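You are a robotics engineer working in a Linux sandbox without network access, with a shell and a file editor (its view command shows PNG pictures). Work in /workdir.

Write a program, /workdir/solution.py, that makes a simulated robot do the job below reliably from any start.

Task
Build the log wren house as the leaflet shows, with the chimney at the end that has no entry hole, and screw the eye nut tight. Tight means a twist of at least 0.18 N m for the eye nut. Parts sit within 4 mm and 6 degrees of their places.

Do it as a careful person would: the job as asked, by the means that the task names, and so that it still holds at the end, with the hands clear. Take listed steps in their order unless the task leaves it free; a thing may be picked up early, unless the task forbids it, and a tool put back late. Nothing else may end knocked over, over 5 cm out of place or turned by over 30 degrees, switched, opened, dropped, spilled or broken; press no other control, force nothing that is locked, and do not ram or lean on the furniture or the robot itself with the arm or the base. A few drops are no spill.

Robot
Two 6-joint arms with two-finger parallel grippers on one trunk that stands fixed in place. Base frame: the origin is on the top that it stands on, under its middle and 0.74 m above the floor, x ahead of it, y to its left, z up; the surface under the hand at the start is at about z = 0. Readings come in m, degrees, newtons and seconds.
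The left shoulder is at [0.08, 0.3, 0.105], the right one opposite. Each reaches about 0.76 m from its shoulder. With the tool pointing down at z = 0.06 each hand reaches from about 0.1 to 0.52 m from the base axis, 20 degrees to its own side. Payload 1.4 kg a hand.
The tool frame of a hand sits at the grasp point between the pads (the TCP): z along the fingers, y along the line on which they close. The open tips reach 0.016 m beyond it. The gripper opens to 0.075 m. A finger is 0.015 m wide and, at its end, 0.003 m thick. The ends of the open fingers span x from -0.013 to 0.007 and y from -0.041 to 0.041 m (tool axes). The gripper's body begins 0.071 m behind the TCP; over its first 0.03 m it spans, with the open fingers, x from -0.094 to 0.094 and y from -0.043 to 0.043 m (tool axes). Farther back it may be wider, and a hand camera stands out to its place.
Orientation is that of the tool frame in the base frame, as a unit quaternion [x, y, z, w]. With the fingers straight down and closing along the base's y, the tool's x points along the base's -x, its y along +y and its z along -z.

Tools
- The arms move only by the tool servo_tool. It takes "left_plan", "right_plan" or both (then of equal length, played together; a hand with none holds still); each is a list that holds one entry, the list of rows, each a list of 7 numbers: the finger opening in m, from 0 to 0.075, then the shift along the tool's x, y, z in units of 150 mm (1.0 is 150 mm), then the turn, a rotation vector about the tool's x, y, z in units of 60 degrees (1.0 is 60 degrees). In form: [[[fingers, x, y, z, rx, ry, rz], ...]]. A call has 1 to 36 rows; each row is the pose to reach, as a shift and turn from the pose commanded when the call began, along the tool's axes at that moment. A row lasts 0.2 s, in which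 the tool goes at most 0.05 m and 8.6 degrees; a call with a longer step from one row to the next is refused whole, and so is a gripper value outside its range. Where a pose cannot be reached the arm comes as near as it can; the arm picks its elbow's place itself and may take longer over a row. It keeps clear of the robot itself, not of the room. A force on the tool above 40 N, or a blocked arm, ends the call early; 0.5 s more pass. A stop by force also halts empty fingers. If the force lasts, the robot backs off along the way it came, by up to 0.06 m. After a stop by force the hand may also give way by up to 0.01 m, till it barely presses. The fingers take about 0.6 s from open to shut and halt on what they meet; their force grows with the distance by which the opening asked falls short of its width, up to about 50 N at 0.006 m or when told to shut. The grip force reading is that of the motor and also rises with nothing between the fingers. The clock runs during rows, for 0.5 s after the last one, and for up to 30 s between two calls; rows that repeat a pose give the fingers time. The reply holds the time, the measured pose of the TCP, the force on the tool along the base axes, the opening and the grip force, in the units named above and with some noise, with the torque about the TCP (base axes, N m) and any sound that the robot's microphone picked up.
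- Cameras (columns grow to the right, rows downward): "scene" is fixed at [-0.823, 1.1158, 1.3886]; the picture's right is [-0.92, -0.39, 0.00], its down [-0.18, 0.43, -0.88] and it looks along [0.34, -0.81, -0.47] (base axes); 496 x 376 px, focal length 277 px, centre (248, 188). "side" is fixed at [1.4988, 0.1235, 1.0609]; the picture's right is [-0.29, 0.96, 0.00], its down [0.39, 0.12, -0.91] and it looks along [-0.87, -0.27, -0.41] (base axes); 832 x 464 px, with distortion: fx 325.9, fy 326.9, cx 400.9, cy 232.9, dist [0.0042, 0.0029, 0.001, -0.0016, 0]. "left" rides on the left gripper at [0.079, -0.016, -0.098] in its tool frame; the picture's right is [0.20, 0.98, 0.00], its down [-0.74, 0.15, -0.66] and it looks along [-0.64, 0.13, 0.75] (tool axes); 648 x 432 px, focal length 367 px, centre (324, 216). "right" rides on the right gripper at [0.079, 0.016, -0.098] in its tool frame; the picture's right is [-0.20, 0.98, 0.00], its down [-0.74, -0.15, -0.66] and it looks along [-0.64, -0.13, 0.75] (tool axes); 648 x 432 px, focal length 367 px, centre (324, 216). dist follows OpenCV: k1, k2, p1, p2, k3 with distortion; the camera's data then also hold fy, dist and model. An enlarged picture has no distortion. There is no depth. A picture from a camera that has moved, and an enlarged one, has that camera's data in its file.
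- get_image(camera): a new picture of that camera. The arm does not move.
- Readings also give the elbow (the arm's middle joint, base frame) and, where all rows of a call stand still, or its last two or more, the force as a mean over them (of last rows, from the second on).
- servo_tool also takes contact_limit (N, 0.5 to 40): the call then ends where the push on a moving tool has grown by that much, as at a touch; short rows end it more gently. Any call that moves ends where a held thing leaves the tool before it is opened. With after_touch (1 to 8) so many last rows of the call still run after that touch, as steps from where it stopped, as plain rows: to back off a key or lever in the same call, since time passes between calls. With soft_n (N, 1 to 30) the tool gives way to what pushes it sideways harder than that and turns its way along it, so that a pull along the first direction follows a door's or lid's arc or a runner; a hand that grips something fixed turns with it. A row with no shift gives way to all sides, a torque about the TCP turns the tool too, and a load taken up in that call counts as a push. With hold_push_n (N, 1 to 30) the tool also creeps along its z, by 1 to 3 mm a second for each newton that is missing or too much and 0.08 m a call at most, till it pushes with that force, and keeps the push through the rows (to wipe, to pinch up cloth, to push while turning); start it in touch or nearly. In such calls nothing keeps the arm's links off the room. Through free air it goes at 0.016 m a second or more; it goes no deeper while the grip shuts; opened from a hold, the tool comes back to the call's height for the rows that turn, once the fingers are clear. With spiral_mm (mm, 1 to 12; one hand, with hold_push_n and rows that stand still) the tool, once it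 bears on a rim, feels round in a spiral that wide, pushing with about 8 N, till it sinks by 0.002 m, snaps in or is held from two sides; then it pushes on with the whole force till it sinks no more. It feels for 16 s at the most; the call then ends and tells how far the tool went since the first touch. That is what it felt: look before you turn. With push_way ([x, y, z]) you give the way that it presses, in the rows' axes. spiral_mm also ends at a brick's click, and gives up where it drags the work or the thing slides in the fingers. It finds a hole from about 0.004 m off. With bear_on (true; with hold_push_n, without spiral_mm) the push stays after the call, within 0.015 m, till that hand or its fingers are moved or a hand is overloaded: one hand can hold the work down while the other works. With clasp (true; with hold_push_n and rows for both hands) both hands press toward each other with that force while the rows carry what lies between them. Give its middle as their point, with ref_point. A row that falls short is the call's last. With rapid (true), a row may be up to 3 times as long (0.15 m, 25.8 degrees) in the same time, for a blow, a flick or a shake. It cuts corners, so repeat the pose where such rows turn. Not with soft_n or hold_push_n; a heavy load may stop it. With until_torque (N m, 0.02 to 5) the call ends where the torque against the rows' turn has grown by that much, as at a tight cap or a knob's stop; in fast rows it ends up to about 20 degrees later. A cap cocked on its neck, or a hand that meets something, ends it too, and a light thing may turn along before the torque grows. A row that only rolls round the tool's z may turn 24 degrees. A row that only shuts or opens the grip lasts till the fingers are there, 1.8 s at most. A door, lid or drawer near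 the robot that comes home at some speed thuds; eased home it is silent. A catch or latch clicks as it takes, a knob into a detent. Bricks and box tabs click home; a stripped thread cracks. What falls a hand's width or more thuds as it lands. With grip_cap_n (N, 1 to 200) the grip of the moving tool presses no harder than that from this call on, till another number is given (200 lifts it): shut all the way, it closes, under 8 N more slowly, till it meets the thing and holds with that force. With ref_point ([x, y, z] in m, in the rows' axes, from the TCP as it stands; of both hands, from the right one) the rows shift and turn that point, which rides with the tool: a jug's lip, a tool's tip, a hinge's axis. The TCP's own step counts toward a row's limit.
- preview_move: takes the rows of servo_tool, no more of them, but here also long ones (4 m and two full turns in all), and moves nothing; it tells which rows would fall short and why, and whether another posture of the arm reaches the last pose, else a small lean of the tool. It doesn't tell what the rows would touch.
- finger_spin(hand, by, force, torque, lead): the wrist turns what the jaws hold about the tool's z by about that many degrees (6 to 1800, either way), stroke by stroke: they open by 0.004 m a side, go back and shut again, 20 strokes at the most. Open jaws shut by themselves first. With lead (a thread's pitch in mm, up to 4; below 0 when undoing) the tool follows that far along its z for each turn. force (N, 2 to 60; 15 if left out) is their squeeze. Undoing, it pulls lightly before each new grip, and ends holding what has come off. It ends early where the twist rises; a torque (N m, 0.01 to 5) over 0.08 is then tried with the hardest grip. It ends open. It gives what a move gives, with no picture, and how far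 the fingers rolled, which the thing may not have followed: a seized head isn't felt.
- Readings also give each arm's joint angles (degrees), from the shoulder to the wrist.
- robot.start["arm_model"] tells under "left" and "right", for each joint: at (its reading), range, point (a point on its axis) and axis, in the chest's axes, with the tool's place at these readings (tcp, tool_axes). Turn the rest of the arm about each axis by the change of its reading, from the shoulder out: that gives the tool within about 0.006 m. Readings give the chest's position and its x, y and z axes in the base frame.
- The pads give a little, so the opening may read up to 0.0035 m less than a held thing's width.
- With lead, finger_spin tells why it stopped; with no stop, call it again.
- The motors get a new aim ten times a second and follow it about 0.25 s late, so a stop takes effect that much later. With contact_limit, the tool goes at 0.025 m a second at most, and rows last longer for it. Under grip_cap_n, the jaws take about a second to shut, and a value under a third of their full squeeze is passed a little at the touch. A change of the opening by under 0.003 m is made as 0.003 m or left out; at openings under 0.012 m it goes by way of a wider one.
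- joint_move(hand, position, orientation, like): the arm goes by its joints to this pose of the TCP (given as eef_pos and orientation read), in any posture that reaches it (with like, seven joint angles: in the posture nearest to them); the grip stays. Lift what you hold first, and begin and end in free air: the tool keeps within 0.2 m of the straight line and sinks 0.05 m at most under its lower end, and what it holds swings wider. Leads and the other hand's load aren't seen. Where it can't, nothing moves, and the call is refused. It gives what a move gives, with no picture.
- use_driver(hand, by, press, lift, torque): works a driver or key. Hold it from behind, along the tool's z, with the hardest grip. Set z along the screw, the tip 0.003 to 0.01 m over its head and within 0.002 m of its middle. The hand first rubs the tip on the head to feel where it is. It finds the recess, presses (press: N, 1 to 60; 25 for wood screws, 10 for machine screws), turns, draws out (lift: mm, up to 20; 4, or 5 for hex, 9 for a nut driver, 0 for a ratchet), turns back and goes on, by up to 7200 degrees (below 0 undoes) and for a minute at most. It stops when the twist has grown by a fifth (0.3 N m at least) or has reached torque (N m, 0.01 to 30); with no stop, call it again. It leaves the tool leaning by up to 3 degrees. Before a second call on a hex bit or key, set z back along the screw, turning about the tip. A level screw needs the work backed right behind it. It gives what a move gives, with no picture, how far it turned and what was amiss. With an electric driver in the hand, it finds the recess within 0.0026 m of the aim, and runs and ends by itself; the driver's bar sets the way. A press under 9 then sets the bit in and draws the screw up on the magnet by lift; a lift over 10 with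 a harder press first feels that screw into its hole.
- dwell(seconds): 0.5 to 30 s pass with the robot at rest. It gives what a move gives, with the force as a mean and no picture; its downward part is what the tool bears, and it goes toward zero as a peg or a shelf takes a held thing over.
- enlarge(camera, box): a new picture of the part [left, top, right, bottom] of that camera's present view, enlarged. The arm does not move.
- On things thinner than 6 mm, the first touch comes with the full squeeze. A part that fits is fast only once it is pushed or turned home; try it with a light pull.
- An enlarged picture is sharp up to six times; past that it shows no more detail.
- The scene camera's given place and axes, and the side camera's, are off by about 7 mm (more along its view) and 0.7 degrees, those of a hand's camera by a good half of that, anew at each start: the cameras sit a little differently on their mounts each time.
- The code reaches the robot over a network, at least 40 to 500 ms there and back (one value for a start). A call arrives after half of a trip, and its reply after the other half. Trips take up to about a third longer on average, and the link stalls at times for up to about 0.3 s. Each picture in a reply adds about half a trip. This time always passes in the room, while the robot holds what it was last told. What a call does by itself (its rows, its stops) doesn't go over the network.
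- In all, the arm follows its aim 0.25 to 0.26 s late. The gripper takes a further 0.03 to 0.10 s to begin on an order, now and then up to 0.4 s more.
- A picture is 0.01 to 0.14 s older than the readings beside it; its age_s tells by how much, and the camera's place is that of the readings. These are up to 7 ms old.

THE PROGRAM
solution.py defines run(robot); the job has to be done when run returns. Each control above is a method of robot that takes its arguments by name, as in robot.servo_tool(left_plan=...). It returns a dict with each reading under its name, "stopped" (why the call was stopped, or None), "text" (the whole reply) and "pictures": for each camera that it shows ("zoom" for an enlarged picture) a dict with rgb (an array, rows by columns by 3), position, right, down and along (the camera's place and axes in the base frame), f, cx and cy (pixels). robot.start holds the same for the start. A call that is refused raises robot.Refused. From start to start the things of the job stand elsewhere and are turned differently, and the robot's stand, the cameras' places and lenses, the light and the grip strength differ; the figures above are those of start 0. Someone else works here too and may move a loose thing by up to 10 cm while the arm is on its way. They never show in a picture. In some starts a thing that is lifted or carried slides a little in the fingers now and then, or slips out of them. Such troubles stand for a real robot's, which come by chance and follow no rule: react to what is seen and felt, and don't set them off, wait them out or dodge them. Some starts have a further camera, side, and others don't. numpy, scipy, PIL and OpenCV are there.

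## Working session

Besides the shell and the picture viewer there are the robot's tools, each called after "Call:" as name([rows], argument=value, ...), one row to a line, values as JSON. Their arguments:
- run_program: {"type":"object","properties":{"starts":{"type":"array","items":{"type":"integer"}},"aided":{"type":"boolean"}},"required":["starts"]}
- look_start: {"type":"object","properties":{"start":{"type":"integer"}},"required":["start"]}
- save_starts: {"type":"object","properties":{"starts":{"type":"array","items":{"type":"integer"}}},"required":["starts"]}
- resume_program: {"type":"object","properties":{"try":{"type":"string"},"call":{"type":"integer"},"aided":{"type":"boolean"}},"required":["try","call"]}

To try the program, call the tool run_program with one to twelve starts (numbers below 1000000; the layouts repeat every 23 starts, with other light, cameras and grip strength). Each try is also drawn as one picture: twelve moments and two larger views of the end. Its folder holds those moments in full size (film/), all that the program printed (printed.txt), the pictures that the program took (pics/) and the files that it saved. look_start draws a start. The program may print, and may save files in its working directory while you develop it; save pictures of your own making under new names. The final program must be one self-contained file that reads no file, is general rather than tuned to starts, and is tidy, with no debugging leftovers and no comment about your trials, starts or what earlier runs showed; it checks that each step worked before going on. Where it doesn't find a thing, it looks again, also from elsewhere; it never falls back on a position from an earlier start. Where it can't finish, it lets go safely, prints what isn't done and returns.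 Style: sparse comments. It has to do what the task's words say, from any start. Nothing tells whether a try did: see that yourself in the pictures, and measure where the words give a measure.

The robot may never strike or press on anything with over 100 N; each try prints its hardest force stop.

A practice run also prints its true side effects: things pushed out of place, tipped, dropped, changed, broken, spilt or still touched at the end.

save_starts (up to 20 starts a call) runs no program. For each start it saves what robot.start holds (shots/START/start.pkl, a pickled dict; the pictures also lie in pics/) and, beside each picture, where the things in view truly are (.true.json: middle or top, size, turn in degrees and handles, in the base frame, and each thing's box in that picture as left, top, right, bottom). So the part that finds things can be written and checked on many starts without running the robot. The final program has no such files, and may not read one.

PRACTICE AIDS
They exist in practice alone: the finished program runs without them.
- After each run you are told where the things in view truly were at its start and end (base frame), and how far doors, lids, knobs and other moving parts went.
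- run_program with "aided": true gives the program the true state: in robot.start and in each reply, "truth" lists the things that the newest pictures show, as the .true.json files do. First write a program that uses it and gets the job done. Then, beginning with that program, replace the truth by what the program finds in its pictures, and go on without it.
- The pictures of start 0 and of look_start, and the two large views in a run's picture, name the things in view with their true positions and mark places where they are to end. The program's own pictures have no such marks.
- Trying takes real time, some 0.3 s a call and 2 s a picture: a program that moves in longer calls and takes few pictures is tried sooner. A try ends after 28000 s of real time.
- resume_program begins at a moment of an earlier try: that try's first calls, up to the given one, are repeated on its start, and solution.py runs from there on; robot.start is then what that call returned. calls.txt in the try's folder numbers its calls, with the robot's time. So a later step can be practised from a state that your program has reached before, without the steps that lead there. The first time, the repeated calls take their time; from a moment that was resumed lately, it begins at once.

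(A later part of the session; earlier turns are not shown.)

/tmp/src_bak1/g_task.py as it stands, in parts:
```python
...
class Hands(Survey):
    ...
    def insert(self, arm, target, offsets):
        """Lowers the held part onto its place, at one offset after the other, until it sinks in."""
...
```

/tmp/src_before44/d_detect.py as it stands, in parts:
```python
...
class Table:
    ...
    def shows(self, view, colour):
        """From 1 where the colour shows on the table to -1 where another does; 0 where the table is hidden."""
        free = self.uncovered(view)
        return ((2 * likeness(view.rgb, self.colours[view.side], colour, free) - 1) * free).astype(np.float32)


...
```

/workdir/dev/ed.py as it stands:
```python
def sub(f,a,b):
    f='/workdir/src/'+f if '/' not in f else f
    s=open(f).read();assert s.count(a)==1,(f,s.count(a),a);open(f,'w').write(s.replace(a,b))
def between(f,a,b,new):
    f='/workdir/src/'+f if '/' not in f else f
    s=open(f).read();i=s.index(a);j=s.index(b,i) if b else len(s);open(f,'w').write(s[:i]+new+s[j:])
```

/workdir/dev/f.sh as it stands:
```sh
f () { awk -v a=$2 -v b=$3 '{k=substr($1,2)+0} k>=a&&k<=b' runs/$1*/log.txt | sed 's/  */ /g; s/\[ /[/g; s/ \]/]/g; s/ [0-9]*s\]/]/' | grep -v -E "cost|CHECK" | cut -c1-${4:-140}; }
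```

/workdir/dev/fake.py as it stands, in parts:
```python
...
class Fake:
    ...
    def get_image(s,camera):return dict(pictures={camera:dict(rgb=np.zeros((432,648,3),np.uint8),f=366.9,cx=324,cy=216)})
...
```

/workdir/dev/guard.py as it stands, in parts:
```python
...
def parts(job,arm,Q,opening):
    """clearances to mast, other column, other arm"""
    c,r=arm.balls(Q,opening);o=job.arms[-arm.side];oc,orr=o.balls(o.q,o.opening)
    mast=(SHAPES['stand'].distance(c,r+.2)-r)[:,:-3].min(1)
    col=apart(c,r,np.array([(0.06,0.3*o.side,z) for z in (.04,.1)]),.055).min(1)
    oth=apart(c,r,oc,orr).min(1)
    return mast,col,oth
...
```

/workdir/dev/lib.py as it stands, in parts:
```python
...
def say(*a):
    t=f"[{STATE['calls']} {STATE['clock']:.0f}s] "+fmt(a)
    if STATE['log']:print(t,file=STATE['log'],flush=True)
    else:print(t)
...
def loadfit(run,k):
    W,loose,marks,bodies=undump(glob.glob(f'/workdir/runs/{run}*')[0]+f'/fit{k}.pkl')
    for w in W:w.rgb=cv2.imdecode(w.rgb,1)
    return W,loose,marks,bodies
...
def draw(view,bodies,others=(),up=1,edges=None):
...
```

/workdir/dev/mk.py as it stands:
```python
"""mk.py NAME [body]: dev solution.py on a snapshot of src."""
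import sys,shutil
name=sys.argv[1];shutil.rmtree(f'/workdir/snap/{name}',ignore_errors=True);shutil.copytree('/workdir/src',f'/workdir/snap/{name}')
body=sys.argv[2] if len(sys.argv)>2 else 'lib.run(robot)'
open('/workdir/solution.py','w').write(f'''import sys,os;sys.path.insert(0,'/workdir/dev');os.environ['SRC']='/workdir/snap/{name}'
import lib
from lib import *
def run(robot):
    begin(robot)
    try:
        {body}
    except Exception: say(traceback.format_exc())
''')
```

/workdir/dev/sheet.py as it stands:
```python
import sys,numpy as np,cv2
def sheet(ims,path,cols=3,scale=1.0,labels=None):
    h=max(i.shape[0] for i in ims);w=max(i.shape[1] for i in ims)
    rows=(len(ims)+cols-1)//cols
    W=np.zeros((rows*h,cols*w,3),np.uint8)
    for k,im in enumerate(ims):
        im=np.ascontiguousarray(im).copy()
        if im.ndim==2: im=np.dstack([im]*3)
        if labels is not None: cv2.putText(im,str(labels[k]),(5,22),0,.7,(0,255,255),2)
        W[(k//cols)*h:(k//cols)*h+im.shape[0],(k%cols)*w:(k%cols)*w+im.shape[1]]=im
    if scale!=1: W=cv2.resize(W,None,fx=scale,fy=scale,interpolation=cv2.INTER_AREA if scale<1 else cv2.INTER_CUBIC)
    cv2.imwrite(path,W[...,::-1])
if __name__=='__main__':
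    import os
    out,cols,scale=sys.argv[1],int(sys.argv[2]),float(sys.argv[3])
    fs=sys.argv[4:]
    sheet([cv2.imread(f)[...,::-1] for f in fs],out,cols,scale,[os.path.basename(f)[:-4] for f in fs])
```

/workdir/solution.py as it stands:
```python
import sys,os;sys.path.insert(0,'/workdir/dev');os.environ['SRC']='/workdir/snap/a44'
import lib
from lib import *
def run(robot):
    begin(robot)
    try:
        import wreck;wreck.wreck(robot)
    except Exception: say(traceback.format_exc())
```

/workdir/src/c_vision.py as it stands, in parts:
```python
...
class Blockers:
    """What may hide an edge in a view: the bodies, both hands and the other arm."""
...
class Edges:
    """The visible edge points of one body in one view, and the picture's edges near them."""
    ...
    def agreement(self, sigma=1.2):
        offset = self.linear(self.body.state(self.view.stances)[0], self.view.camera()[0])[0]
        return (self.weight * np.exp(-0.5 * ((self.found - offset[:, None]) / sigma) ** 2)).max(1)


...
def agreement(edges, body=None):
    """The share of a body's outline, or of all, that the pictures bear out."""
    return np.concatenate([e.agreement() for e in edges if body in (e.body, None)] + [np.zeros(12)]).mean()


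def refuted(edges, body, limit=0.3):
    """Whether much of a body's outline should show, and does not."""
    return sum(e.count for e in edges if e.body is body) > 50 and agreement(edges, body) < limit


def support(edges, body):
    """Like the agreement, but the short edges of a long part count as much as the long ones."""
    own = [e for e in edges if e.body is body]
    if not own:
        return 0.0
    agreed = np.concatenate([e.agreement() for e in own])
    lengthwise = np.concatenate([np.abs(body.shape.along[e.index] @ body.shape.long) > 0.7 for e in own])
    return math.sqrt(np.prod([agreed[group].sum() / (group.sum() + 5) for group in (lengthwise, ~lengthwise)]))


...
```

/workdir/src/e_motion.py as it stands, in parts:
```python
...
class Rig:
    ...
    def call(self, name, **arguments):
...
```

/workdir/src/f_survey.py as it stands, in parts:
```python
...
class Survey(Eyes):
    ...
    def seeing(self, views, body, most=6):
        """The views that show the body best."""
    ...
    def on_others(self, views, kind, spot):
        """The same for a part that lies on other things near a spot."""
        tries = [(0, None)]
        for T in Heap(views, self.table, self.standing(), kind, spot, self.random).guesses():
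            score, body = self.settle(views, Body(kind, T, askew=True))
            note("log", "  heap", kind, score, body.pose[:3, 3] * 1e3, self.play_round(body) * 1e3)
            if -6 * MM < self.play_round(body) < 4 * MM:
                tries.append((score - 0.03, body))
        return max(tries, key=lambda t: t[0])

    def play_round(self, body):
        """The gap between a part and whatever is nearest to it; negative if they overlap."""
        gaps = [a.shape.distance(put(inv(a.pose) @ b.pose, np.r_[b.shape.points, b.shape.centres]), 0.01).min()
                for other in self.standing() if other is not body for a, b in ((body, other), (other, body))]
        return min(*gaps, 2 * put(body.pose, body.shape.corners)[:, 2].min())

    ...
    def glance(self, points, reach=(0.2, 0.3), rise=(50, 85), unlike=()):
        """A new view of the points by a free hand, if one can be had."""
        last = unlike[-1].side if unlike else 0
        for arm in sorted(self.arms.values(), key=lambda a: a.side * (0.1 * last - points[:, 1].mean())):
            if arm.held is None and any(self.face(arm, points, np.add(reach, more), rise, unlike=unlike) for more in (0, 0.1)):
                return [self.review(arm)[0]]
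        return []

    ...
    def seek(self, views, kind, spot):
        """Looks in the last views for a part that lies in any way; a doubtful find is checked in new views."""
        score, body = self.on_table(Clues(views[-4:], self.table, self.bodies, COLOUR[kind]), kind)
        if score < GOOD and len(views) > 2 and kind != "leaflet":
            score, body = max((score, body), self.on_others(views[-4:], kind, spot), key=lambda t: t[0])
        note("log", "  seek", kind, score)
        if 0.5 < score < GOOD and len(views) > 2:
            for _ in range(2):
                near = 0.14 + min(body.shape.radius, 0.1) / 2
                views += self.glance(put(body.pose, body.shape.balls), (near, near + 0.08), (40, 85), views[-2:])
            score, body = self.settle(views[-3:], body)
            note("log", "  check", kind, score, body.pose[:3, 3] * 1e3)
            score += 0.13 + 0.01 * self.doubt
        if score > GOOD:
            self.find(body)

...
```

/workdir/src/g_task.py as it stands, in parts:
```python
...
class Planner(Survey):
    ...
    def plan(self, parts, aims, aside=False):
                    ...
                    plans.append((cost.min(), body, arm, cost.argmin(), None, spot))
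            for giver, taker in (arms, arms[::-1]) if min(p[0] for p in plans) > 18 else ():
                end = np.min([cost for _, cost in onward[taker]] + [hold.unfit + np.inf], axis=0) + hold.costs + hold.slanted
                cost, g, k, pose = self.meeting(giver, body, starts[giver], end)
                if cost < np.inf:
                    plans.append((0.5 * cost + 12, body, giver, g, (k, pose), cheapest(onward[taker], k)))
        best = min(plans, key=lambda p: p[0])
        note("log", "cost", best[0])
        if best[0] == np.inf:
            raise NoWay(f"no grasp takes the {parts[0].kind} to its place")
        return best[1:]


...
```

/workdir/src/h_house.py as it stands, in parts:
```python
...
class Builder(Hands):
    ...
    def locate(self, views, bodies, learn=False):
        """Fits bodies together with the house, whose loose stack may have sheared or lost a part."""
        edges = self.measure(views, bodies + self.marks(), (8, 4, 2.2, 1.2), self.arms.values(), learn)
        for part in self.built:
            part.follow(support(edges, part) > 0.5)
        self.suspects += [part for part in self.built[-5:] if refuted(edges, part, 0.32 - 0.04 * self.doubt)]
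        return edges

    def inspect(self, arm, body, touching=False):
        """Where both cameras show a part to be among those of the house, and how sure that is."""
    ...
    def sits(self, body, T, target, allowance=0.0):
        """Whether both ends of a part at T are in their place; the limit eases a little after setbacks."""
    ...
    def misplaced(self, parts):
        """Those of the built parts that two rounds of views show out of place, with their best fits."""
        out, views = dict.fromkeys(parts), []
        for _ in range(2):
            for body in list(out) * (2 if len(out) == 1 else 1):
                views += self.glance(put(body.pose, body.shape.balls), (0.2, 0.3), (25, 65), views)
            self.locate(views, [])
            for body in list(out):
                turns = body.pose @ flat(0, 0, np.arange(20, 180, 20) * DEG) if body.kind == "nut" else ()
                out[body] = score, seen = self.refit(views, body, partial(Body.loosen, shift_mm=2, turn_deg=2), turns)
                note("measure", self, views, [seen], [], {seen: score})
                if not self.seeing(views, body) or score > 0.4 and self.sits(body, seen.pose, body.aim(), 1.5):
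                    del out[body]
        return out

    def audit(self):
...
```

View /workdir/v/a.png

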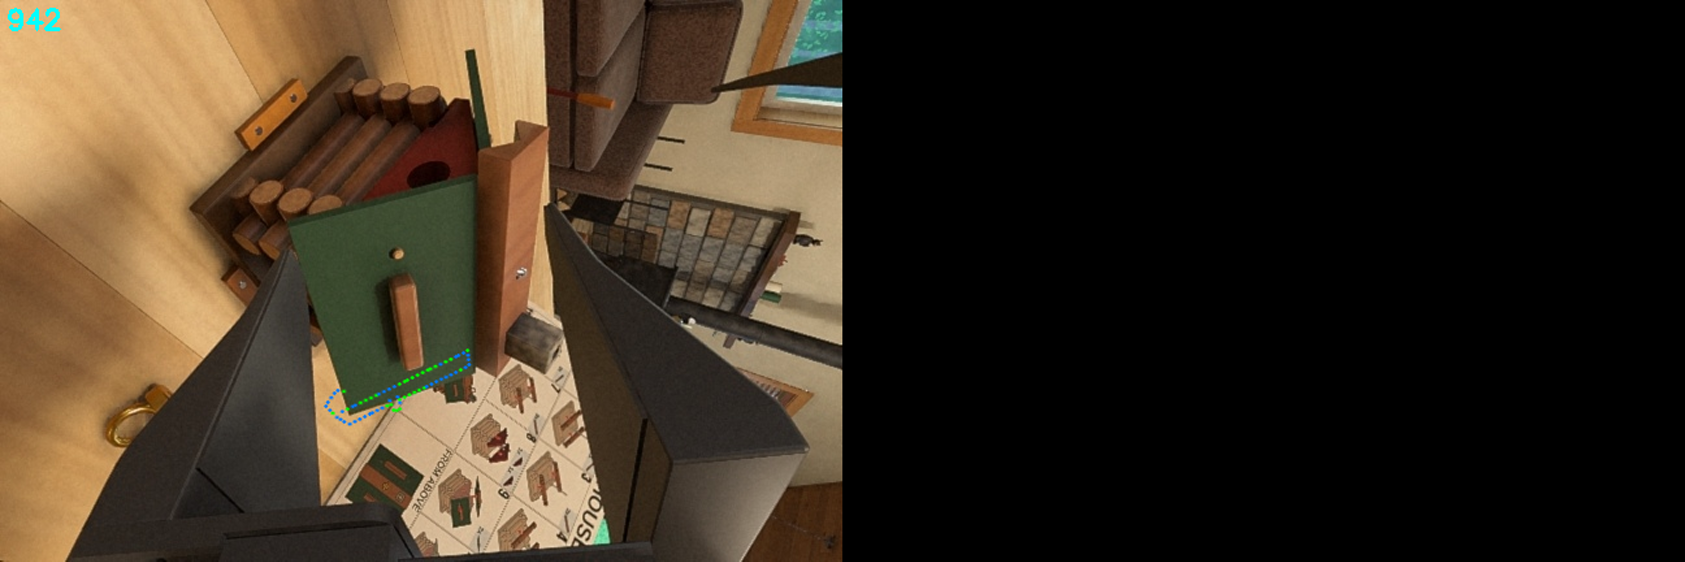

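```bash
cd /workdir && python - <<'E'
import sys;sys.path.insert(0,'dev')
from ed import sub,between
between('c_vision.py','def refuted(','def support(','''def shows(edges, body):
    """Whether enough of a body's outline is in sight to judge it."""
    return sum(e.count for e in edges if e.body is body) > 50


def refuted(edges, body, limit=0.3):
    return shows(edges, body) and agreement(edges, body) < limit


''')
sub('h_house.py','''            self.locate(views, [])
            for body in list(out):
''','''            edges = self.locate(views, [])
            for body in [b for b in out if shows(edges, b)]:
''')
sub('h_house.py','''                if not self.seeing(views, body) or score > 0.4 and self.sits(body, seen.pose, body.aim(), 1.5):
                    del out[body]
        return out
''','''                if score > 0.4 and self.sits(body, seen.pose, body.aim(), 1.5):
                    del out[body]
        return {body: best for body, best in out.items() if best}
''')
sub('f_survey.py','''            if -6 * MM < self.play_round(body) < 4 * MM:
''','''            if (-6 if score < 0.68 else -15) * MM < self.play_round(body) < 4 * MM:
''')
sub('f_survey.py','''        if score < GOOD and len(views) > 2 and kind != "leaflet":
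''','''        if score > 0.5 and self.play_round(body) < -6 * MM:
            score = 0
        if score < GOOD and len(views) > 2 and kind != "leaflet":
''')
sub('g_task.py','''        if best[0] == np.inf:
''','''        if best[0] == np.inf:
            if aims or parts[0].askew:
                self.glance(put(parts[0].pose, parts[0].shape.balls))
''')
E
sed -n '/def seek/,/def search/p' src/f_survey.py; grep -n "CHECKPOINT\|PLAN\|NUT" runs/039_start92/log.txt | sed -n '/\[5[0-9][0-9]/,$p' | cut -c1-190 | head -40
```

```text
    def seek(self, views, kind, spot):
        """Looks in the last views for a part that lies in any way; a doubtful find is checked in new views."""
        score, body = self.on_table(Clues(views[-4:], self.table, self.bodies, COLOUR[kind]), kind)
        if score > 0.5 and self.play_round(body) < -6 * MM:
            score = 0
        if score < GOOD and len(views) > 2 and kind != "leaflet":
            score, body = max((score, body), self.on_others(views[-4:], kind, spot), key=lambda t: t[0])
        note("log", "  seek", kind, score)
        if 0.5 < score < GOOD and len(views) > 2:
            for _ in range(2):
                near = 0.14 + min(body.shape.radius, 0.1) / 2
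                views += self.glance(put(body.pose, body.shape.balls), (near, near + 0.08), (40, 85), views[-2:])
            score, body = self.settle(views[-3:], body)
            note("log", "  check", kind, score, body.pose[:3, 3] * 1e3)
            score += 0.13 + 0.01 * self.doubt
        if score > GOOD:
            self.find(body)

    def search(self):
594:[517 950s] CHECKPOINT cpu 254.12
596:[517 950s] PLAN 13 entry [ 0.48  0.37 -0.  ] left [-1.57  0.   56.89] lean 21.00 roll 0.00 [280.29 -23.23  85.48] [-55.73  16.76  80.02  62.78 -11.11  34.63]
619:[550 1001s] CHECKPOINT cpu 261.28
621:[550 1001s] PLAN 14 roof [ 0.28  0.34 -0.  ] left [ 1.  0. 23.] lean 0.00 roll 0.00 [335.3   22.76 119.96] [-29.25  12.82  94.29  51.67 -29.35 -32.48]
672:[590 1072s] CHECKPOINT cpu 286.44
674:[590 1072s] PLAN 15 roof [ 0.28 -0.39 -0.  ] right [-1.  0. 23.] lean 0.00 roll 0.00 [335.32 -77.79 119.9 ] [18.78 11.79 95.89 60.15 34.91 22.75]
706:[619 1121s] CHECKPOINT cpu 301.66
720:[638 1155s] CHECKPOINT cpu 306.82
734:[658 1198s] CHECKPOINT cpu 315.63
736:[658 1198s] PLAN 16 ridge [0.29 0.24 0.  ] left [-3.2   0.   18.31] lean 35.00 roll 0.00 [336.23 -26.19 150.43] [-58.47  20.14  71.85  64.47  30.19 -51.69]
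751:[679 1238s] CHECKPOINT cpu 319.47
753:[679 1238s] PLAN 16 ridge [ 0.33  0.22 -0.  ] left [-3.2   0.   18.31] lean 35.00 roll 0.00 [336.23 -26.19 150.43] [-58.47  20.14  71.85  64.47  30.19 -51.69]
769:[706 1283s] CHECKPOINT cpu 323.24
771:[706 1283s] PLAN 17 chimney [ 0.14 -0.04  0.  ] right [ 0.    3.2  28.31] lean 35.00 roll 0.00 [392.4  -27.17 170.08] [ 44.13  19.53  67.33  66.95 -21.78  39.93]
793:[739 1338s] CHECKPOINT cpu 328.87
795:[739 1338s] PLAN 18 nut [ 0.18 -0.21  0.01] right [ 0.   10.3   5.27] lean 83.00 roll 0.00 [334.23 -26.54 175.6 ] [ 68.02  -6.89 132.57 -15.07 -65.87  19.44]
819:[761 1376s] CHECKPOINT cpu 336.10
821:[767 1393s] NUT seen [335.57 -24.46 174.97] 91.38 gap 4.98 9
822:[771 1401s] NUT fork 30.81 0.40 [ 0.03 -0.02  0.08]
823:[772 1405s] NUT fork 108.00 1.60 [ 0.   -0.08  0.07]
825:[774 1406s] NUT seen [335.95 -25.   174.87] -44.33 gap 4.88 1
826:[778 1419s] NUT fork 8.61 1.40 [ 0.03 -0.05  0.05]
827:[779 1424s] NUT fork 108.00 1.80 [ 0.01 -0.03  0.09]
829:[781 1425s] NUT seen [335.93 -24.95 174.5 ] -52.47 gap 4.52 9
830:[785 1438s] NUT fork 12.69 1.40 [ 0.02 -0.04  0.09]
831:[786 1442s] NUT fork 108.00 2.00 [-0.09  0.01  0.1 ]
833:[788 1443s] NUT seen [335.82 -24.44 174.02] -45.90 gap 4.04 9
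834:[792 1457s] NUT fork 9.43 1.50 [-0.05  0.01  0.08]
835:[793 1461s] NUT fork 108.00 1.40 [ 0.05 -0.05  0.06]
837:[795 1462s] NUT seen [335.9  -24.63 173.63] -46.18 gap 3.65 1
838:[799 1476s] NUT fork 9.56 1.90 [-0.04 -0.04  0.07]
839:[800 1480s] NUT fork 108.00 1.40 [ 0.01 -0.02  0.09]
841:[802 1481s] NUT seen [336.14 -24.88 173.38] -45.38 gap 3.40 1
842:[806 1495s] NUT fork 9.14 0.90 [ 0.03 -0.06  0.12]
843:[807 1499s] NUT fork 108.00 1.90 [ 0.02 -0.02  0.09]
845:[809 1500s] NUT seen [335.98 -24.41 172.9 ] -44.33 gap 2.91 1
846:[813 1514s] NUT fork 8.65 1.60 [ 0.01 -0.03  0.04]
847:[814 1518s] NUT fork 108.00 1.30 [-0.03  0.03  0.09]
849:[816 1519s] NUT seen [335.7  -24.13 172.43] -44.53 gap 2.45 1
850:[820 1533s] NUT fork 8.78 1.10 [ 0.02 -0.05  0.07]
```

```bash
cd /workdir && cat > dev/spy.py <<'E'
from lib import *
import inspect
def spy(job,robot):
    job.suspects=[];job.tight=False;call=job.call;last=[None]
    def c(name,**k):
        r=call(name,**k)
        if name in('servo_tool',):
            T=robot.get_image(camera='scene')['truth']
            s=' '.join(f"{t['name'][:5]}({t['centre'][0]*1e3:.0f},{t['centre'][1]*1e3:.0f},{t['centre'][2]*1e3:.0f},{t['yaw']:.0f})" for t in T if 'gable' in t['name'] or 'roof' in t['name'])
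            if s!=last[0]:say('TRUE',s,'<'.join(f.function for f in inspect.stack()[1:6]))
            last[0]=s
        return r
    type(job).call=lambda self,name,**k:c(name,**k)
E
python dev/mk.py a45 "import spy;job=restore('039_start92',679);spy.spy(job,robot);job.work();job.finish()"
```

```text
(no output)
```

Call:
resume_program(try="039_start92", call=679, aided=true)

```text
start 92: the program ran to its end; ended at 2154 s after 717 calls; force stops 0; side effects: none; picture: runs/045_start92/film.png
truly, at the start (base frame, m): notched log middle [0.189, 0.142, 0.011], turned -93.0 degrees; notched log middle [0.239, 0.179, 0.011], turned -84.0 degrees; notched log middle [0.314, 0.175, 0.011], turned -80.0 degrees; notched log middle [0.379, 0.177, 0.011], turned -89.0 degrees; notched log middle [0.04, -0.159, 0.011], turned 167.0 degrees; notched log middle [0.425, 0.161, 0.011], turned -89.0 degrees; notched log middle [0.561, 0.18, 0.011], turned -112.0 degrees; notched log middle [0.287, -0.218, 0.011], turned -91.0 degrees; notched log middle [0.481, -0.257, 0.011], turned -84.0 degrees; notched log middle [0.33, -0.219, 0.011], turned -91.0 degrees; notched log middle [0.381, -0.23, 0.011], turned -87.0 degrees; notched log middle [0.43, -0.223, 0.011], turned -90.0 degrees; entry gable middle [0.476, 0.365, 0.035], turned 8.0 degrees; plain gable middle [0.523, -0.056, 0.035], turned 87.0 degrees; roof board middle [0.282, 0.341, 0.011], turned -90.0 degrees; roof board middle [0.274, -0.387, 0.011], turned -85.0 degrees
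truly, at the end (base frame, m): notched log middle [0.279, -0.023, 0.027], turned -92.0 degrees; notched log middle [0.336, 0.029, 0.039], turned -2.0 degrees; notched log middle [0.338, 0.028, 0.062], turned -2.0 degrees; notched log middle [0.28, -0.024, 0.05], turned -92.0 degrees; notched log middle [0.334, -0.08, 0.084], turned -2.0 degrees; notched log middle [0.281, -0.025, 0.073], turned -92.0 degrees; notched log middle [0.338, 0.03, 0.085], turned -2.0 degrees; notched log middle [0.389, -0.027, 0.027], turned -92.0 degrees; notched log middle [0.391, -0.028, 0.073], turned -92.0 degrees; notched log middle [0.39, -0.028, 0.05], turned -92.0 degrees; notched log middle [0.332, -0.081, 0.039], turned 178.0 degrees; notched log middle [0.333, -0.082, 0.062], turned 178.0 degrees; entry gable middle [0.282, -0.023, 0.119], turned -92.0 degrees; plain gable middle [0.392, -0.026, 0.119], turned 88.0 degrees; roof board middle [0.339, 0.031, 0.128], turned -92.0 degrees; roof board middle [0.336, -0.08, 0.128], turned -92.0 degrees
```

```bash
cd /workdir && grep "TRUE\|PLAN\|SETBACK\|misfit\|OUT\|Trace\|peck\|rehearse\|down" runs/045_start92/log.txt | cut -c1-220 | head -90; tail -25 runs/045_start92/log.txt | cut -c1-200
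```

```text
[679 0s] PLAN 16 ridge [ 0.33  0.22 -0.  ] left [-3.2   0.   18.31] lean 35.00 roll 0.00 [336.23 -26.19 150.43] [-58.47  20.14  71.85  64.47  30.19 -51.69]
[681 1245s] TRUE entry(280,-25,119,-90) plain(390,-26,119,90) roof (334,30,128,-90) roof (334,-81,128,-90) <lambda><play<travel<go<pick
[697 1272s]   rehearse [-1.36  1.01 22.16] [ 0.4   0.4  -0.04] [-0.04  0.12  0.11  0.34 -0.11 -0.04] [0. 0.]
[698 1274s]   rehearse [ 0.14 -0.87 22.16] [ 0.26  0.43 -0.02] [-0.01  0.38 -0.26  0.37 -0.22 -0.07] [-0.91  0.67]
[699 1277s]   rehearse [-0.26 -1.02 21.95] [ 0.32  0.43 -0.24] [-0.09  0.39 -0.22  0.28 -0.23  0.1 ] [-0.86  0.33]
[700 1279s]   peck [0.34 0.37 9.86] [ 0.38  0.4  -0.21] [ 0.04  0.25  0.01  0.17 -0.21  0.21]
[701 1281s] TRUE entry(280,-25,119,-90) plain(390,-26,119,90) roof (335,30,128,-90) roof (334,-81,128,-90) <lambda><play<line<lower<seat
[701 1281s]   down [-0.41 -0.29 -0.69]
[703 1281s]   misfit [-1.69  0.43  0.31 -1.69  0.53  1.03] [-0.43  0.38 -0.05]
[704 1283s] TRUE entry(280,-25,119,-90) plain(390,-26,119,90) roof (335,30,128,-91) roof (334,-81,128,-90) <lambda><play<line<release<place
[707 1285s]   misfit [-1.67 -0.64  0.7  -1.67 -0.59  1.  ] [-0.05  0.16 -0.03]
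[707 1285s] PLAN 17 chimney [ 0.14 -0.04  0.  ] right [ 0.    3.2  28.31] lean 35.00 roll 0.00 [391.91 -26.37 170.29] [ 44.37  20.1   66.39  67.73 -21.95  39.66]
[726 1324s]   rehearse [ 0.42  0.8  13.07] [0.41 0.16 0.08] [ 0.03  0.38 -0.47  0.51  0.18  0.03] [0. 0.]
[727 1326s] TRUE entry(280,-25,119,-90) plain(390,-26,119,90) roof (335,30,128,-90) roof (334,-81,128,-91) <lambda><play<line<lower<seat
[727 1326s]   rehearse [-0.85  0.76 12.88] [ 0.34  0.03 -0.06] [-0.02 -0.07  0.25  0.14  0.18  0.14] [0.28 0.54]
[728 1329s] TRUE entry(280,-25,119,-90) plain(390,-26,119,90) roof (335,30,128,-90) roof (334,-81,128,-90) <lambda><play<line<lower<seat
[728 1329s]   rehearse [ 0.29  1.41 12.78] [0.61 0.23 0.06] [ 0.12  0.32 -0.39  0.74  0.22  0.18] [-0.06  0.84]
[729 1331s] TRUE entry(280,-25,120,-90) plain(391,-26,119,90) roof (336,30,129,-90) roof (335,-81,129,-91) <lambda><play<line<lower<seat
[729 1331s]   peck [-0.08 -1.87 10.19] [-1.11 -0.63 -0.32] [ 0.12 -0.68 -0.57  0.14 -0.51  0.28]
[730 1334s] TRUE entry(280,-25,119,-90) plain(391,-26,119,90) roof (336,30,128,-90) roof (335,-81,128,-90) <lambda><play<line<seat<place
[733 1337s]   rehearse [-0.13 -0.39 13.12] [0.41 0.14 0.11] [-0.02  0.24 -0.28  0.41  0.23 -0.06] [0.03 1.24]
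[734 1338s]   peck [-0.31  0.59  0.93] [ 0.68  0.24 -0.01] [ 0.01  0.39 -0.55  0.87  0.28  0.15]
[735 1340s] TRUE entry(281,-25,120,-90) plain(391,-26,119,90) roof (337,30,128,-90) roof (336,-81,128,-91) <lambda><play<line<lower<seat
[735 1340s]   down [-0.04 -0.77 -0.93]
[737 1340s]   misfit [-0.08 -1.13  0.35 -0.08 -1.33  0.5 ] [-1.37  0.36  0.47]
[738 1343s] TRUE entry(281,-25,119,-90) plain(391,-26,119,90) roof (337,30,128,-90) roof (336,-81,128,-90) <lambda><play<line<release<place
[741 1345s]   misfit [ 0.21 -0.72  0.45  0.22 -0.    0.3 ] [ 0.68 -0.35 -1.7 ]
[750 1364s] TRUE entry(282,-25,119,-89) plain(392,-26,119,90) roof (337,30,128,-90) roof (338,-80,128,-91) <lambda><play<line<pick<move
[759 1378s] PLAN 18 nut [ 0.24 -0.28  0.01] right [ 0.   10.3   5.27] lean 83.00 roll 0.00 [334.11 -26.09 175.6 ] [ 54.88 -22.28 147.69 -27.18 -23.64   4.17]
[771 1396s] SETBACK a part slipped out
[789 1441s] PLAN 18 nut [ 0.31 -0.26  0.01] right [ 0.   10.3   5.27] lean 83.00 roll 0.00 [334.11 -26.09 175.6 ] [ 68.08  -6.78 132.49 -15.09 -65.91  19.46]
[808 1478s] SETBACK the house is not as it was left
[825 1508s]   misfit [-1.71 -1.35 -1.03 -1.68  0.15  0.72] [ 0.29  0.91 -0.78]
[825 1508s]   misfit [ 0.06 -0.37  0.85  0.07  0.13  0.87] [-0.08  0.05 -1.19]
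[825 1508s] PLAN 18 nut [ 0.25 -0.27  0.01] right [ 0.   10.46  4.37] lean 88.00 roll 0.00 [335.39 -25.6  175.6 ] [ 68.79  -4.42 138.34 -36.07 -67.48   7.65]
[839 1541s]   rehearse [-0.46  0.51  5.51] [ 0.3   0.49 -0.01] [ 0.04 -0.14 -0.17  1.19 -0.03  0.33] [0. 0.]
[840 1543s] TRUE entry(281,-25,119,-90) plain(392,-26,119,90) roof (336,30,128,-90) roof (338,-81,128,-91) <lambda><play<line<lower<seat
[840 1543s]   peck [ 0.79 -0.78  0.5 ] [-0.61 -1.74 -0.53] [-0.01 -0.19 -0.48 -0.89 -0.52  0.3 ]
[842 1543s]   misfit [ 1.76 -1.56  3.2   1.76 -1.56  3.2 ] [ 0.01 -1.97 -0.35]
[845 1547s] SETBACK the house is not as it was left
[866 1591s]   misfit [-1.3  -0.35  1.14 -1.29 -0.    0.12] [-0.33 -0.53 -0.18]
[866 1591s]   misfit [ 0.52  1.    0.32  0.53 -0.55  0.57] [0.11 0.13 0.8 ]
[866 1591s]   misfit [ 0.3  -0.03  1.08  0.3  -0.02  0.87] [-1.22 -0.49 -0.03]
[866 1591s] PLAN 18 nut [ 0.37 -0.22  0.01] right [ 0.   10.46  4.37] lean 88.00 roll 0.00 [334.68 -25.9  175.6 ] [ 19.07  -3.05 138.59 -39.8   71.98  -4.84]
[882 1625s]   rehearse [ 0.34 -0.55  5.86] [ 0.19 -0.38 -0.05] [ 0.14 -0.05 -0.13  0.72 -0.19 -0.12] [0. 0.]
[883 1627s]   peck [ 0.79 -1.56  4.18] [-1.23  3.32  1.07] [ 0.14 -0.4  -0.15 -2.99  0.86  0.  ]
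[886 1629s] SETBACK the house is not as it was left
[904 1664s]   misfit [-1.61 -0.03  0.79 -1.61 -0.03 -0.46] [ 0.36 -0.65  0.  ]
[904 1664s]   misfit [0.01 0.3  1.09 0.02 0.84 1.26] [ 0.58  0.38 -1.29]
[904 1664s] PLAN 18 nut [ 0.49 -0.18  0.01] right [ 0.   10.3   5.27] lean 83.00 roll 0.00 [334.14 -26.37 175.6 ] [ 54.75 -22.12 147.72 -27.4  -23.38   4.06]
[919 1701s]   rehearse [-0.9   0.18  5.12] [0.35 0.47 0.07] [-0.14 -0.   -0.04  0.41  0.17 -0.35] [0. 0.]
[920 1703s]   rehearse [-0.09 -0.63  4.6 ] [ 0.64  0.63 -0.02] [-0.11  0.27 -0.38  0.8   0.05 -0.34] [-0.6   0.12]
[921 1705s] TRUE entry(282,-25,119,-90) plain(392,-25,119,90) roof (337,31,128,-90) roof (339,-80,128,-91) <lambda><play<line<lower<seat
[921 1705s]   peck [-0.12 -2.14  2.25] [-1.57 -0.39 -0.36] [-0.06 -0.18 -0.16 -1.37 -0.36 -0.29]
[922 1708s] TRUE entry(282,-25,119,-90) plain(392,-25,119,90) roof (337,31,128,-90) roof (338,-80,128,-91) <lambda><play<line<seat<place
[924 1708s] SETBACK the house is not as it was left
[942 1738s]   misfit [-2.14 -0.6   0.07 -2.13  0.49  0.12] [ 0.85  0.02 -0.57]
[942 1738s]   misfit [ 0.11 -0.22  1.06  0.12  0.35  0.88] [-0.15 -0.42 -1.34]
[959 1772s] PLAN 18 nut [ 0.25 -0.24  0.01] right [ 0.   10.3   5.27] lean 83.00 roll 0.00 [335.2  -25.59 175.6 ] [ 54.58 -21.8  147.58 -27.56 -23.12   4.01]
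[976 1808s]   rehearse [1.23 0.71 5.13] [0.59 0.55 0.2 ] [ 0.3   0.06 -0.36  0.96 -0.13 -0.26] [0. 0.]
[977 1810s]   rehearse [-0.45 -0.07  4.91] [0.65 0.52 0.15] [ 0.09  0.07 -0.36  1.    0.03 -0.24] [0.82 0.47]
[978 1812s] TRUE entry(283,-24,119,-90) plain(393,-25,119,90) roof (338,31,128,-90) roof (339,-79,128,-91) <lambda><play<line<lower<seat
[978 1812s]   peck [ 0.19 -1.96  1.57] [-1.1  -0.19 -0.1 ] [ 0.22 -0.19 -0.5  -0.48 -0.36 -0.22]
[980 1812s]   misfit [-0.23 -1.64  2.31 -0.23 -1.64  2.31] [-0.91 -0.12 -0.73]
[984 1816s]   misfit [ 0.25 -2.8   0.52  0.25 -2.8   0.52] [-0.32 -0.34 -0.17]
[1016 1902s] TRUE entry(283,-24,119,-90) plain(393,-24,119,90) roof (338,31,128,-90) roof (339,-79,128,-91) <lambda><play<sweep<run_down<screw
[1029 1937s] TRUE entry(283,-24,120,-90) plain(393,-24,119,90) roof (338,31,128,-90) roof (339,-79,128,-91) <lambda><play<sweep<run_down<screw
[1037 1960s] TRUE entry(283,-24,120,-90) plain(393,-24,119,90) roof (338,31,128,-90) roof (339,-80,128,-91) <lambda><play<sweep<run_down<screw
[1051 1999s] TRUE entry(283,-24,120,-90) plain(393,-25,119,90) roof (338,31,128,-90) roof (339,-80,128,-91) <lambda><play<sweep<run_down<screw
[1071 2054s] TRUE entry(283,-24,120,-90) plain(393,-24,119,90) roof (338,31,128,-90) roof (339,-80,128,-90) <lambda><play<sweep<run_down<screw
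[1072 2058s] TRUE entry(283,-24,120,-90) plain(393,-24,119,90) roof (338,32,128,-90) roof (339,-79,128,-90) <lambda><play<sweep<run_down<screw
[1079 2075s] TRUE entry(283,-24,119,-90) plain(393,-24,119,90) roof (338,32,128,-90) roof (339,-79,128,-90) <lambda><play<grip<run_down<screw
[1090 2089s] TRUE entry(283,-24,119,-90) plain(393,-24,119,90) roof (338,32,128,-90) roof (339,-80,128,-90) <lambda><play<grip<wrench<screw
[1091 2091s] TRUE entry(283,-24,119,-90) plain(393,-24,119,90) roof (338,32,128,-90) roof (339,-79,128,-90) <lambda><play<line<wrench<screw
[1092 2092s] TRUE entry(282,-24,119,-90) plain(393,-24,119,89) roof (338,32,128,-90) roof (338,-80,128,-91) <lambda><play<line<wrench<screw
[1095 2096s] TRUE entry(282,-23,119,-90) plain(393,-25,119,89) roof (338,32,128,-90) roof (338,-80,128,-91) <lambda><play<line<wrench<screw
[1096 2098s] TRUE entry(282,-23,119,-91) plain(392,-25,119,89) roof (338,31,128,-91) roof (338,-80,128,-91) <lambda><play<line<wrench<screw
[1098 2100s] TRUE entry(282,-23,119,-92) plain(392,-26,119,88) roof (339,31,128,-92) roof (336,-80,128,-92) <lambda><play<line<wrench<screw
[1115 2130s]   misfit [2.21 1.2  0.83 2.22 2.01 2.54] [ 0.27  0.89 -0.43]
[1115 2130s]   misfit [-0.98 -0.09 -1.12 -0.95  1.18  0.98] [-0.49  1.09 -0.66]
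[1115 2130s]   misfit [ 2.24 -1.24 -0.18  2.27  1.17  0.39] [-0.41  0.3  -1.26]
[1115 2130s]   misfit [0.26 0.18 1.23 0.28 1.04 0.94] [ 0.33 -0.69 -2.03]
[1098 2100s] TRUE entry(282,-23,119,-92) plain(392,-26,119,88) roof (339,31,128,-92) roof (336,-80,128,-92) <lambda><play<line<wrench<screw
[1098 2100s] NUT turn -70.00 -67.91 [-0.12  0.28  0.52] 5.40
[1099 2102s] NUT dwell [-0.1   0.23  0.42]
[1102 2105s]  fit nut 0.64 d=[0. 0. 0.] [0. 0. 0.] |
[1102 2105s] NUT seen [337.51 -25.9  169.59] -13.35 gap -0.13 9
[1102 2105s] CHECKPOINT cpu 117.35
[1105 2110s]  fit |
[1109 2118s]  fit |
[1112 2125s]  fit |
[1115 2130s]  fit |
[1115 2130s]  fit cleats 0.71 d=[-0. -0.  0.] [ 0. -0.  0.] | marks 0.50 [ 0.33 -0.15  0.15  0.41 -0.22 -0.17] [0. 0. 0. 0. 0. 0.]
[1115 2130s]    settle roof [0.81]
[1115 2130s]  fit roof 0.81 d=[ 0.03 -0.03  0.09] [ 0.01  0.1  -0.01] |
[1115 2130s]   misfit [2.21 1.2  0.83 2.22 2.01 2.54] [ 0.27  0.89 -0.43]
[1115 2130s]    settle roof [0.75 0.57]
[1115 2130s]  fit roof 0.75 d=[ 0.11  0.18 -0.32] [-0.02  0.21  0.04] |
[1115 2130s]   misfit [-0.98 -0.09 -1.12 -0.95  1.18  0.98] [-0.49  1.09 -0.66]
[1115 2130s]    settle ridge [0.81]
[1115 2130s]  fit ridge 0.81 d=[ 0.01 -0.01 -0.07] [-0.15  0.02 -0.09] |
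[1115 2130s]   misfit [ 2.24 -1.24 -0.18  2.27  1.17  0.39] [-0.41  0.3  -1.26]
[1115 2130s]    settle chimney [0.67 0.67]
[1115 2130s]  fit chimney 0.67 d=[-0.13 -0.05 -0.03] [-0.13  0.32 -0.38] |
[1115 2130s]   misfit [0.26 0.18 1.23 0.28 1.04 0.94] [ 0.33 -0.69 -2.03]
[1115 2130s]  fit cleats 0.72 d=[-0. -0.  0.] [ 0. -0.  0.] | marks 0.51 [ 0.31 -0.16  0.13  0.36 -0.18 -0.1 ] [0. 0. 0. 0. 0. 0.]
[1115 2130s] CHECKPOINT cpu 129.17
```

```bash
cd /workdir/dev && cat > t65.py <<'E'
from lib import *
ims=[];lab=[]
for k in map(int,sys.argv[2:]):
    W,loose,marks,bodies=loadfit(sys.argv[1],k)
    bl=[Blockers(v,bodies) for v in W];built=[b for b in bodies if b.aim and b.holder is None and b.kind!='log']
    for b in built:
        E=[Edges(v,b,x,1.2*MM) for v,x in zip(W,bl)]
        print(k,b.kind,[(e.count,round(float(e.agreement().mean()),2)) if e.count else 0 for e in E])
    for v in W:ims.append(cv2.resize(draw(v,built,[b for b in bodies if b not in built]),(648,432)));lab.append(str(k))
sheet(ims,'/workdir/v/a.png',3,1,lab)
E
ls ../runs/045_start92/fit{80,84,88,92}*; cd ..; source dev/f.sh; f 045_start92 741 760 200 | grep -v "settle"; f 045_start92 806 808 200; cd dev; python t65.py 045_start92 845 886 924
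```

```text
../runs/045_start92/fit803.pkl
../runs/045_start92/fit808.pkl
../runs/045_start92/fit842.pkl
../runs/045_start92/fit845.pkl
../runs/045_start92/fit847.pkl
../runs/045_start92/fit881.pkl
../runs/045_start92/fit886.pkl
../runs/045_start92/fit888.pkl
../runs/045_start92/fit924.pkl
../runs/045_start92/fit926.pkl
[741] fit chimney 0.63 d=[0.74 -0.57 0.9] [0.02 -0.09 -1.67] | marks 0.13 [0.14 -0.03 -0.02 -0.01 0.07 0.06] [-0.2 0.03 0.02 0.02 -0.18 -0.11]
[741] PLACED chimney 0 0.63 [392.54 -25.11 170.7]
[741] misfit [0.21 -0.72 0.45 0.22 -0. 0.3] [0.68 -0.35 -1.7]
[741] DETOUR 18 nut [0.18 -0.21 0.01] right [0. 10.05 4.27] lean 97.00 roll 0.00 [237.71 -282.28 12.5] [-13.64 -7.83 137.9 54.19 6.47 58.63]
[745] fit nut 0.74 d=[-0.53 0.08 0.57] [1.58 4.23 -1.73] |
[749] grip nut 20.00 [-0.03 -0.16 0.63]
[750] TRUE entry(282,-25,119,-89) plain(392,-26,119,90) roof (337,30,128,-90) roof (338,-80,128,-91) <lambda><play<line<pick<move
[751] regard 0.59 [-0.31 -0.43 3.99] [-1.54 0. -0.01]
[751] fit nut 0.59 d=[0. 0. 0.] [0. 0. 0.] |
[754] fit |
[755] regard 0.63 [-0.09 -0.5 0.3] [-0.91 -0. -0.02]
[755] fit nut 0.63 d=[0. 0. 0.] [0. 0. 0.] |
[759] fit nut 0.72 d=[-0.32 -0.28 -0.88] [-0.16 0.78 0.25] |
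[759] PLAN 18 nut [0.24 -0.28 0.01] right [0. 10.3 5.27] lean 83.00 roll 0.00 [334.11 -26.09 175.6] [54.88 -22.28 147.69 -27.18 -23.64 4.17]
[808] fit nut 0.76 d=[0.7 -0.62 -0.67] [-0.95 0.67 -2.15] | marks 0.11 [0.03 -0.1 -0.07 -0. -0.09 -0.03] [-0.12 -0.02 -0.02 0.01 -0.04 -0.03]
[808] SETBACK the house is not as it was left
845 roof [(49, 0.62), 0]
845 roof [(32, 0.2), (22, 0.13)]
845 plain [0, 0]
845 entry [(29, 0.91), 0]
845 chimney [0, (135, 0.53)]
845 ridge [(28, 0.68), (72, 0.67)]
886 roof [0, 0]
886 roof [(70, 0.23), (25, 0.41)]
886 plain [0, 0]
886 entry [0, 0]
886 chimney [(70, 0.8), (147, 0.49)]
886 ridge [(127, 0.72), (74, 0.64)]
924 roof [(42, 0.43), 0]
924 roof [(55, 0.46), (31, 0.52)]
924 plain [0, 0]
924 entry [(19, 0.39), 0]
924 chimney [(23, 0.59), (70, 0.74)]
924 ridge [(100, 0.7), (57, 0.77)]
```

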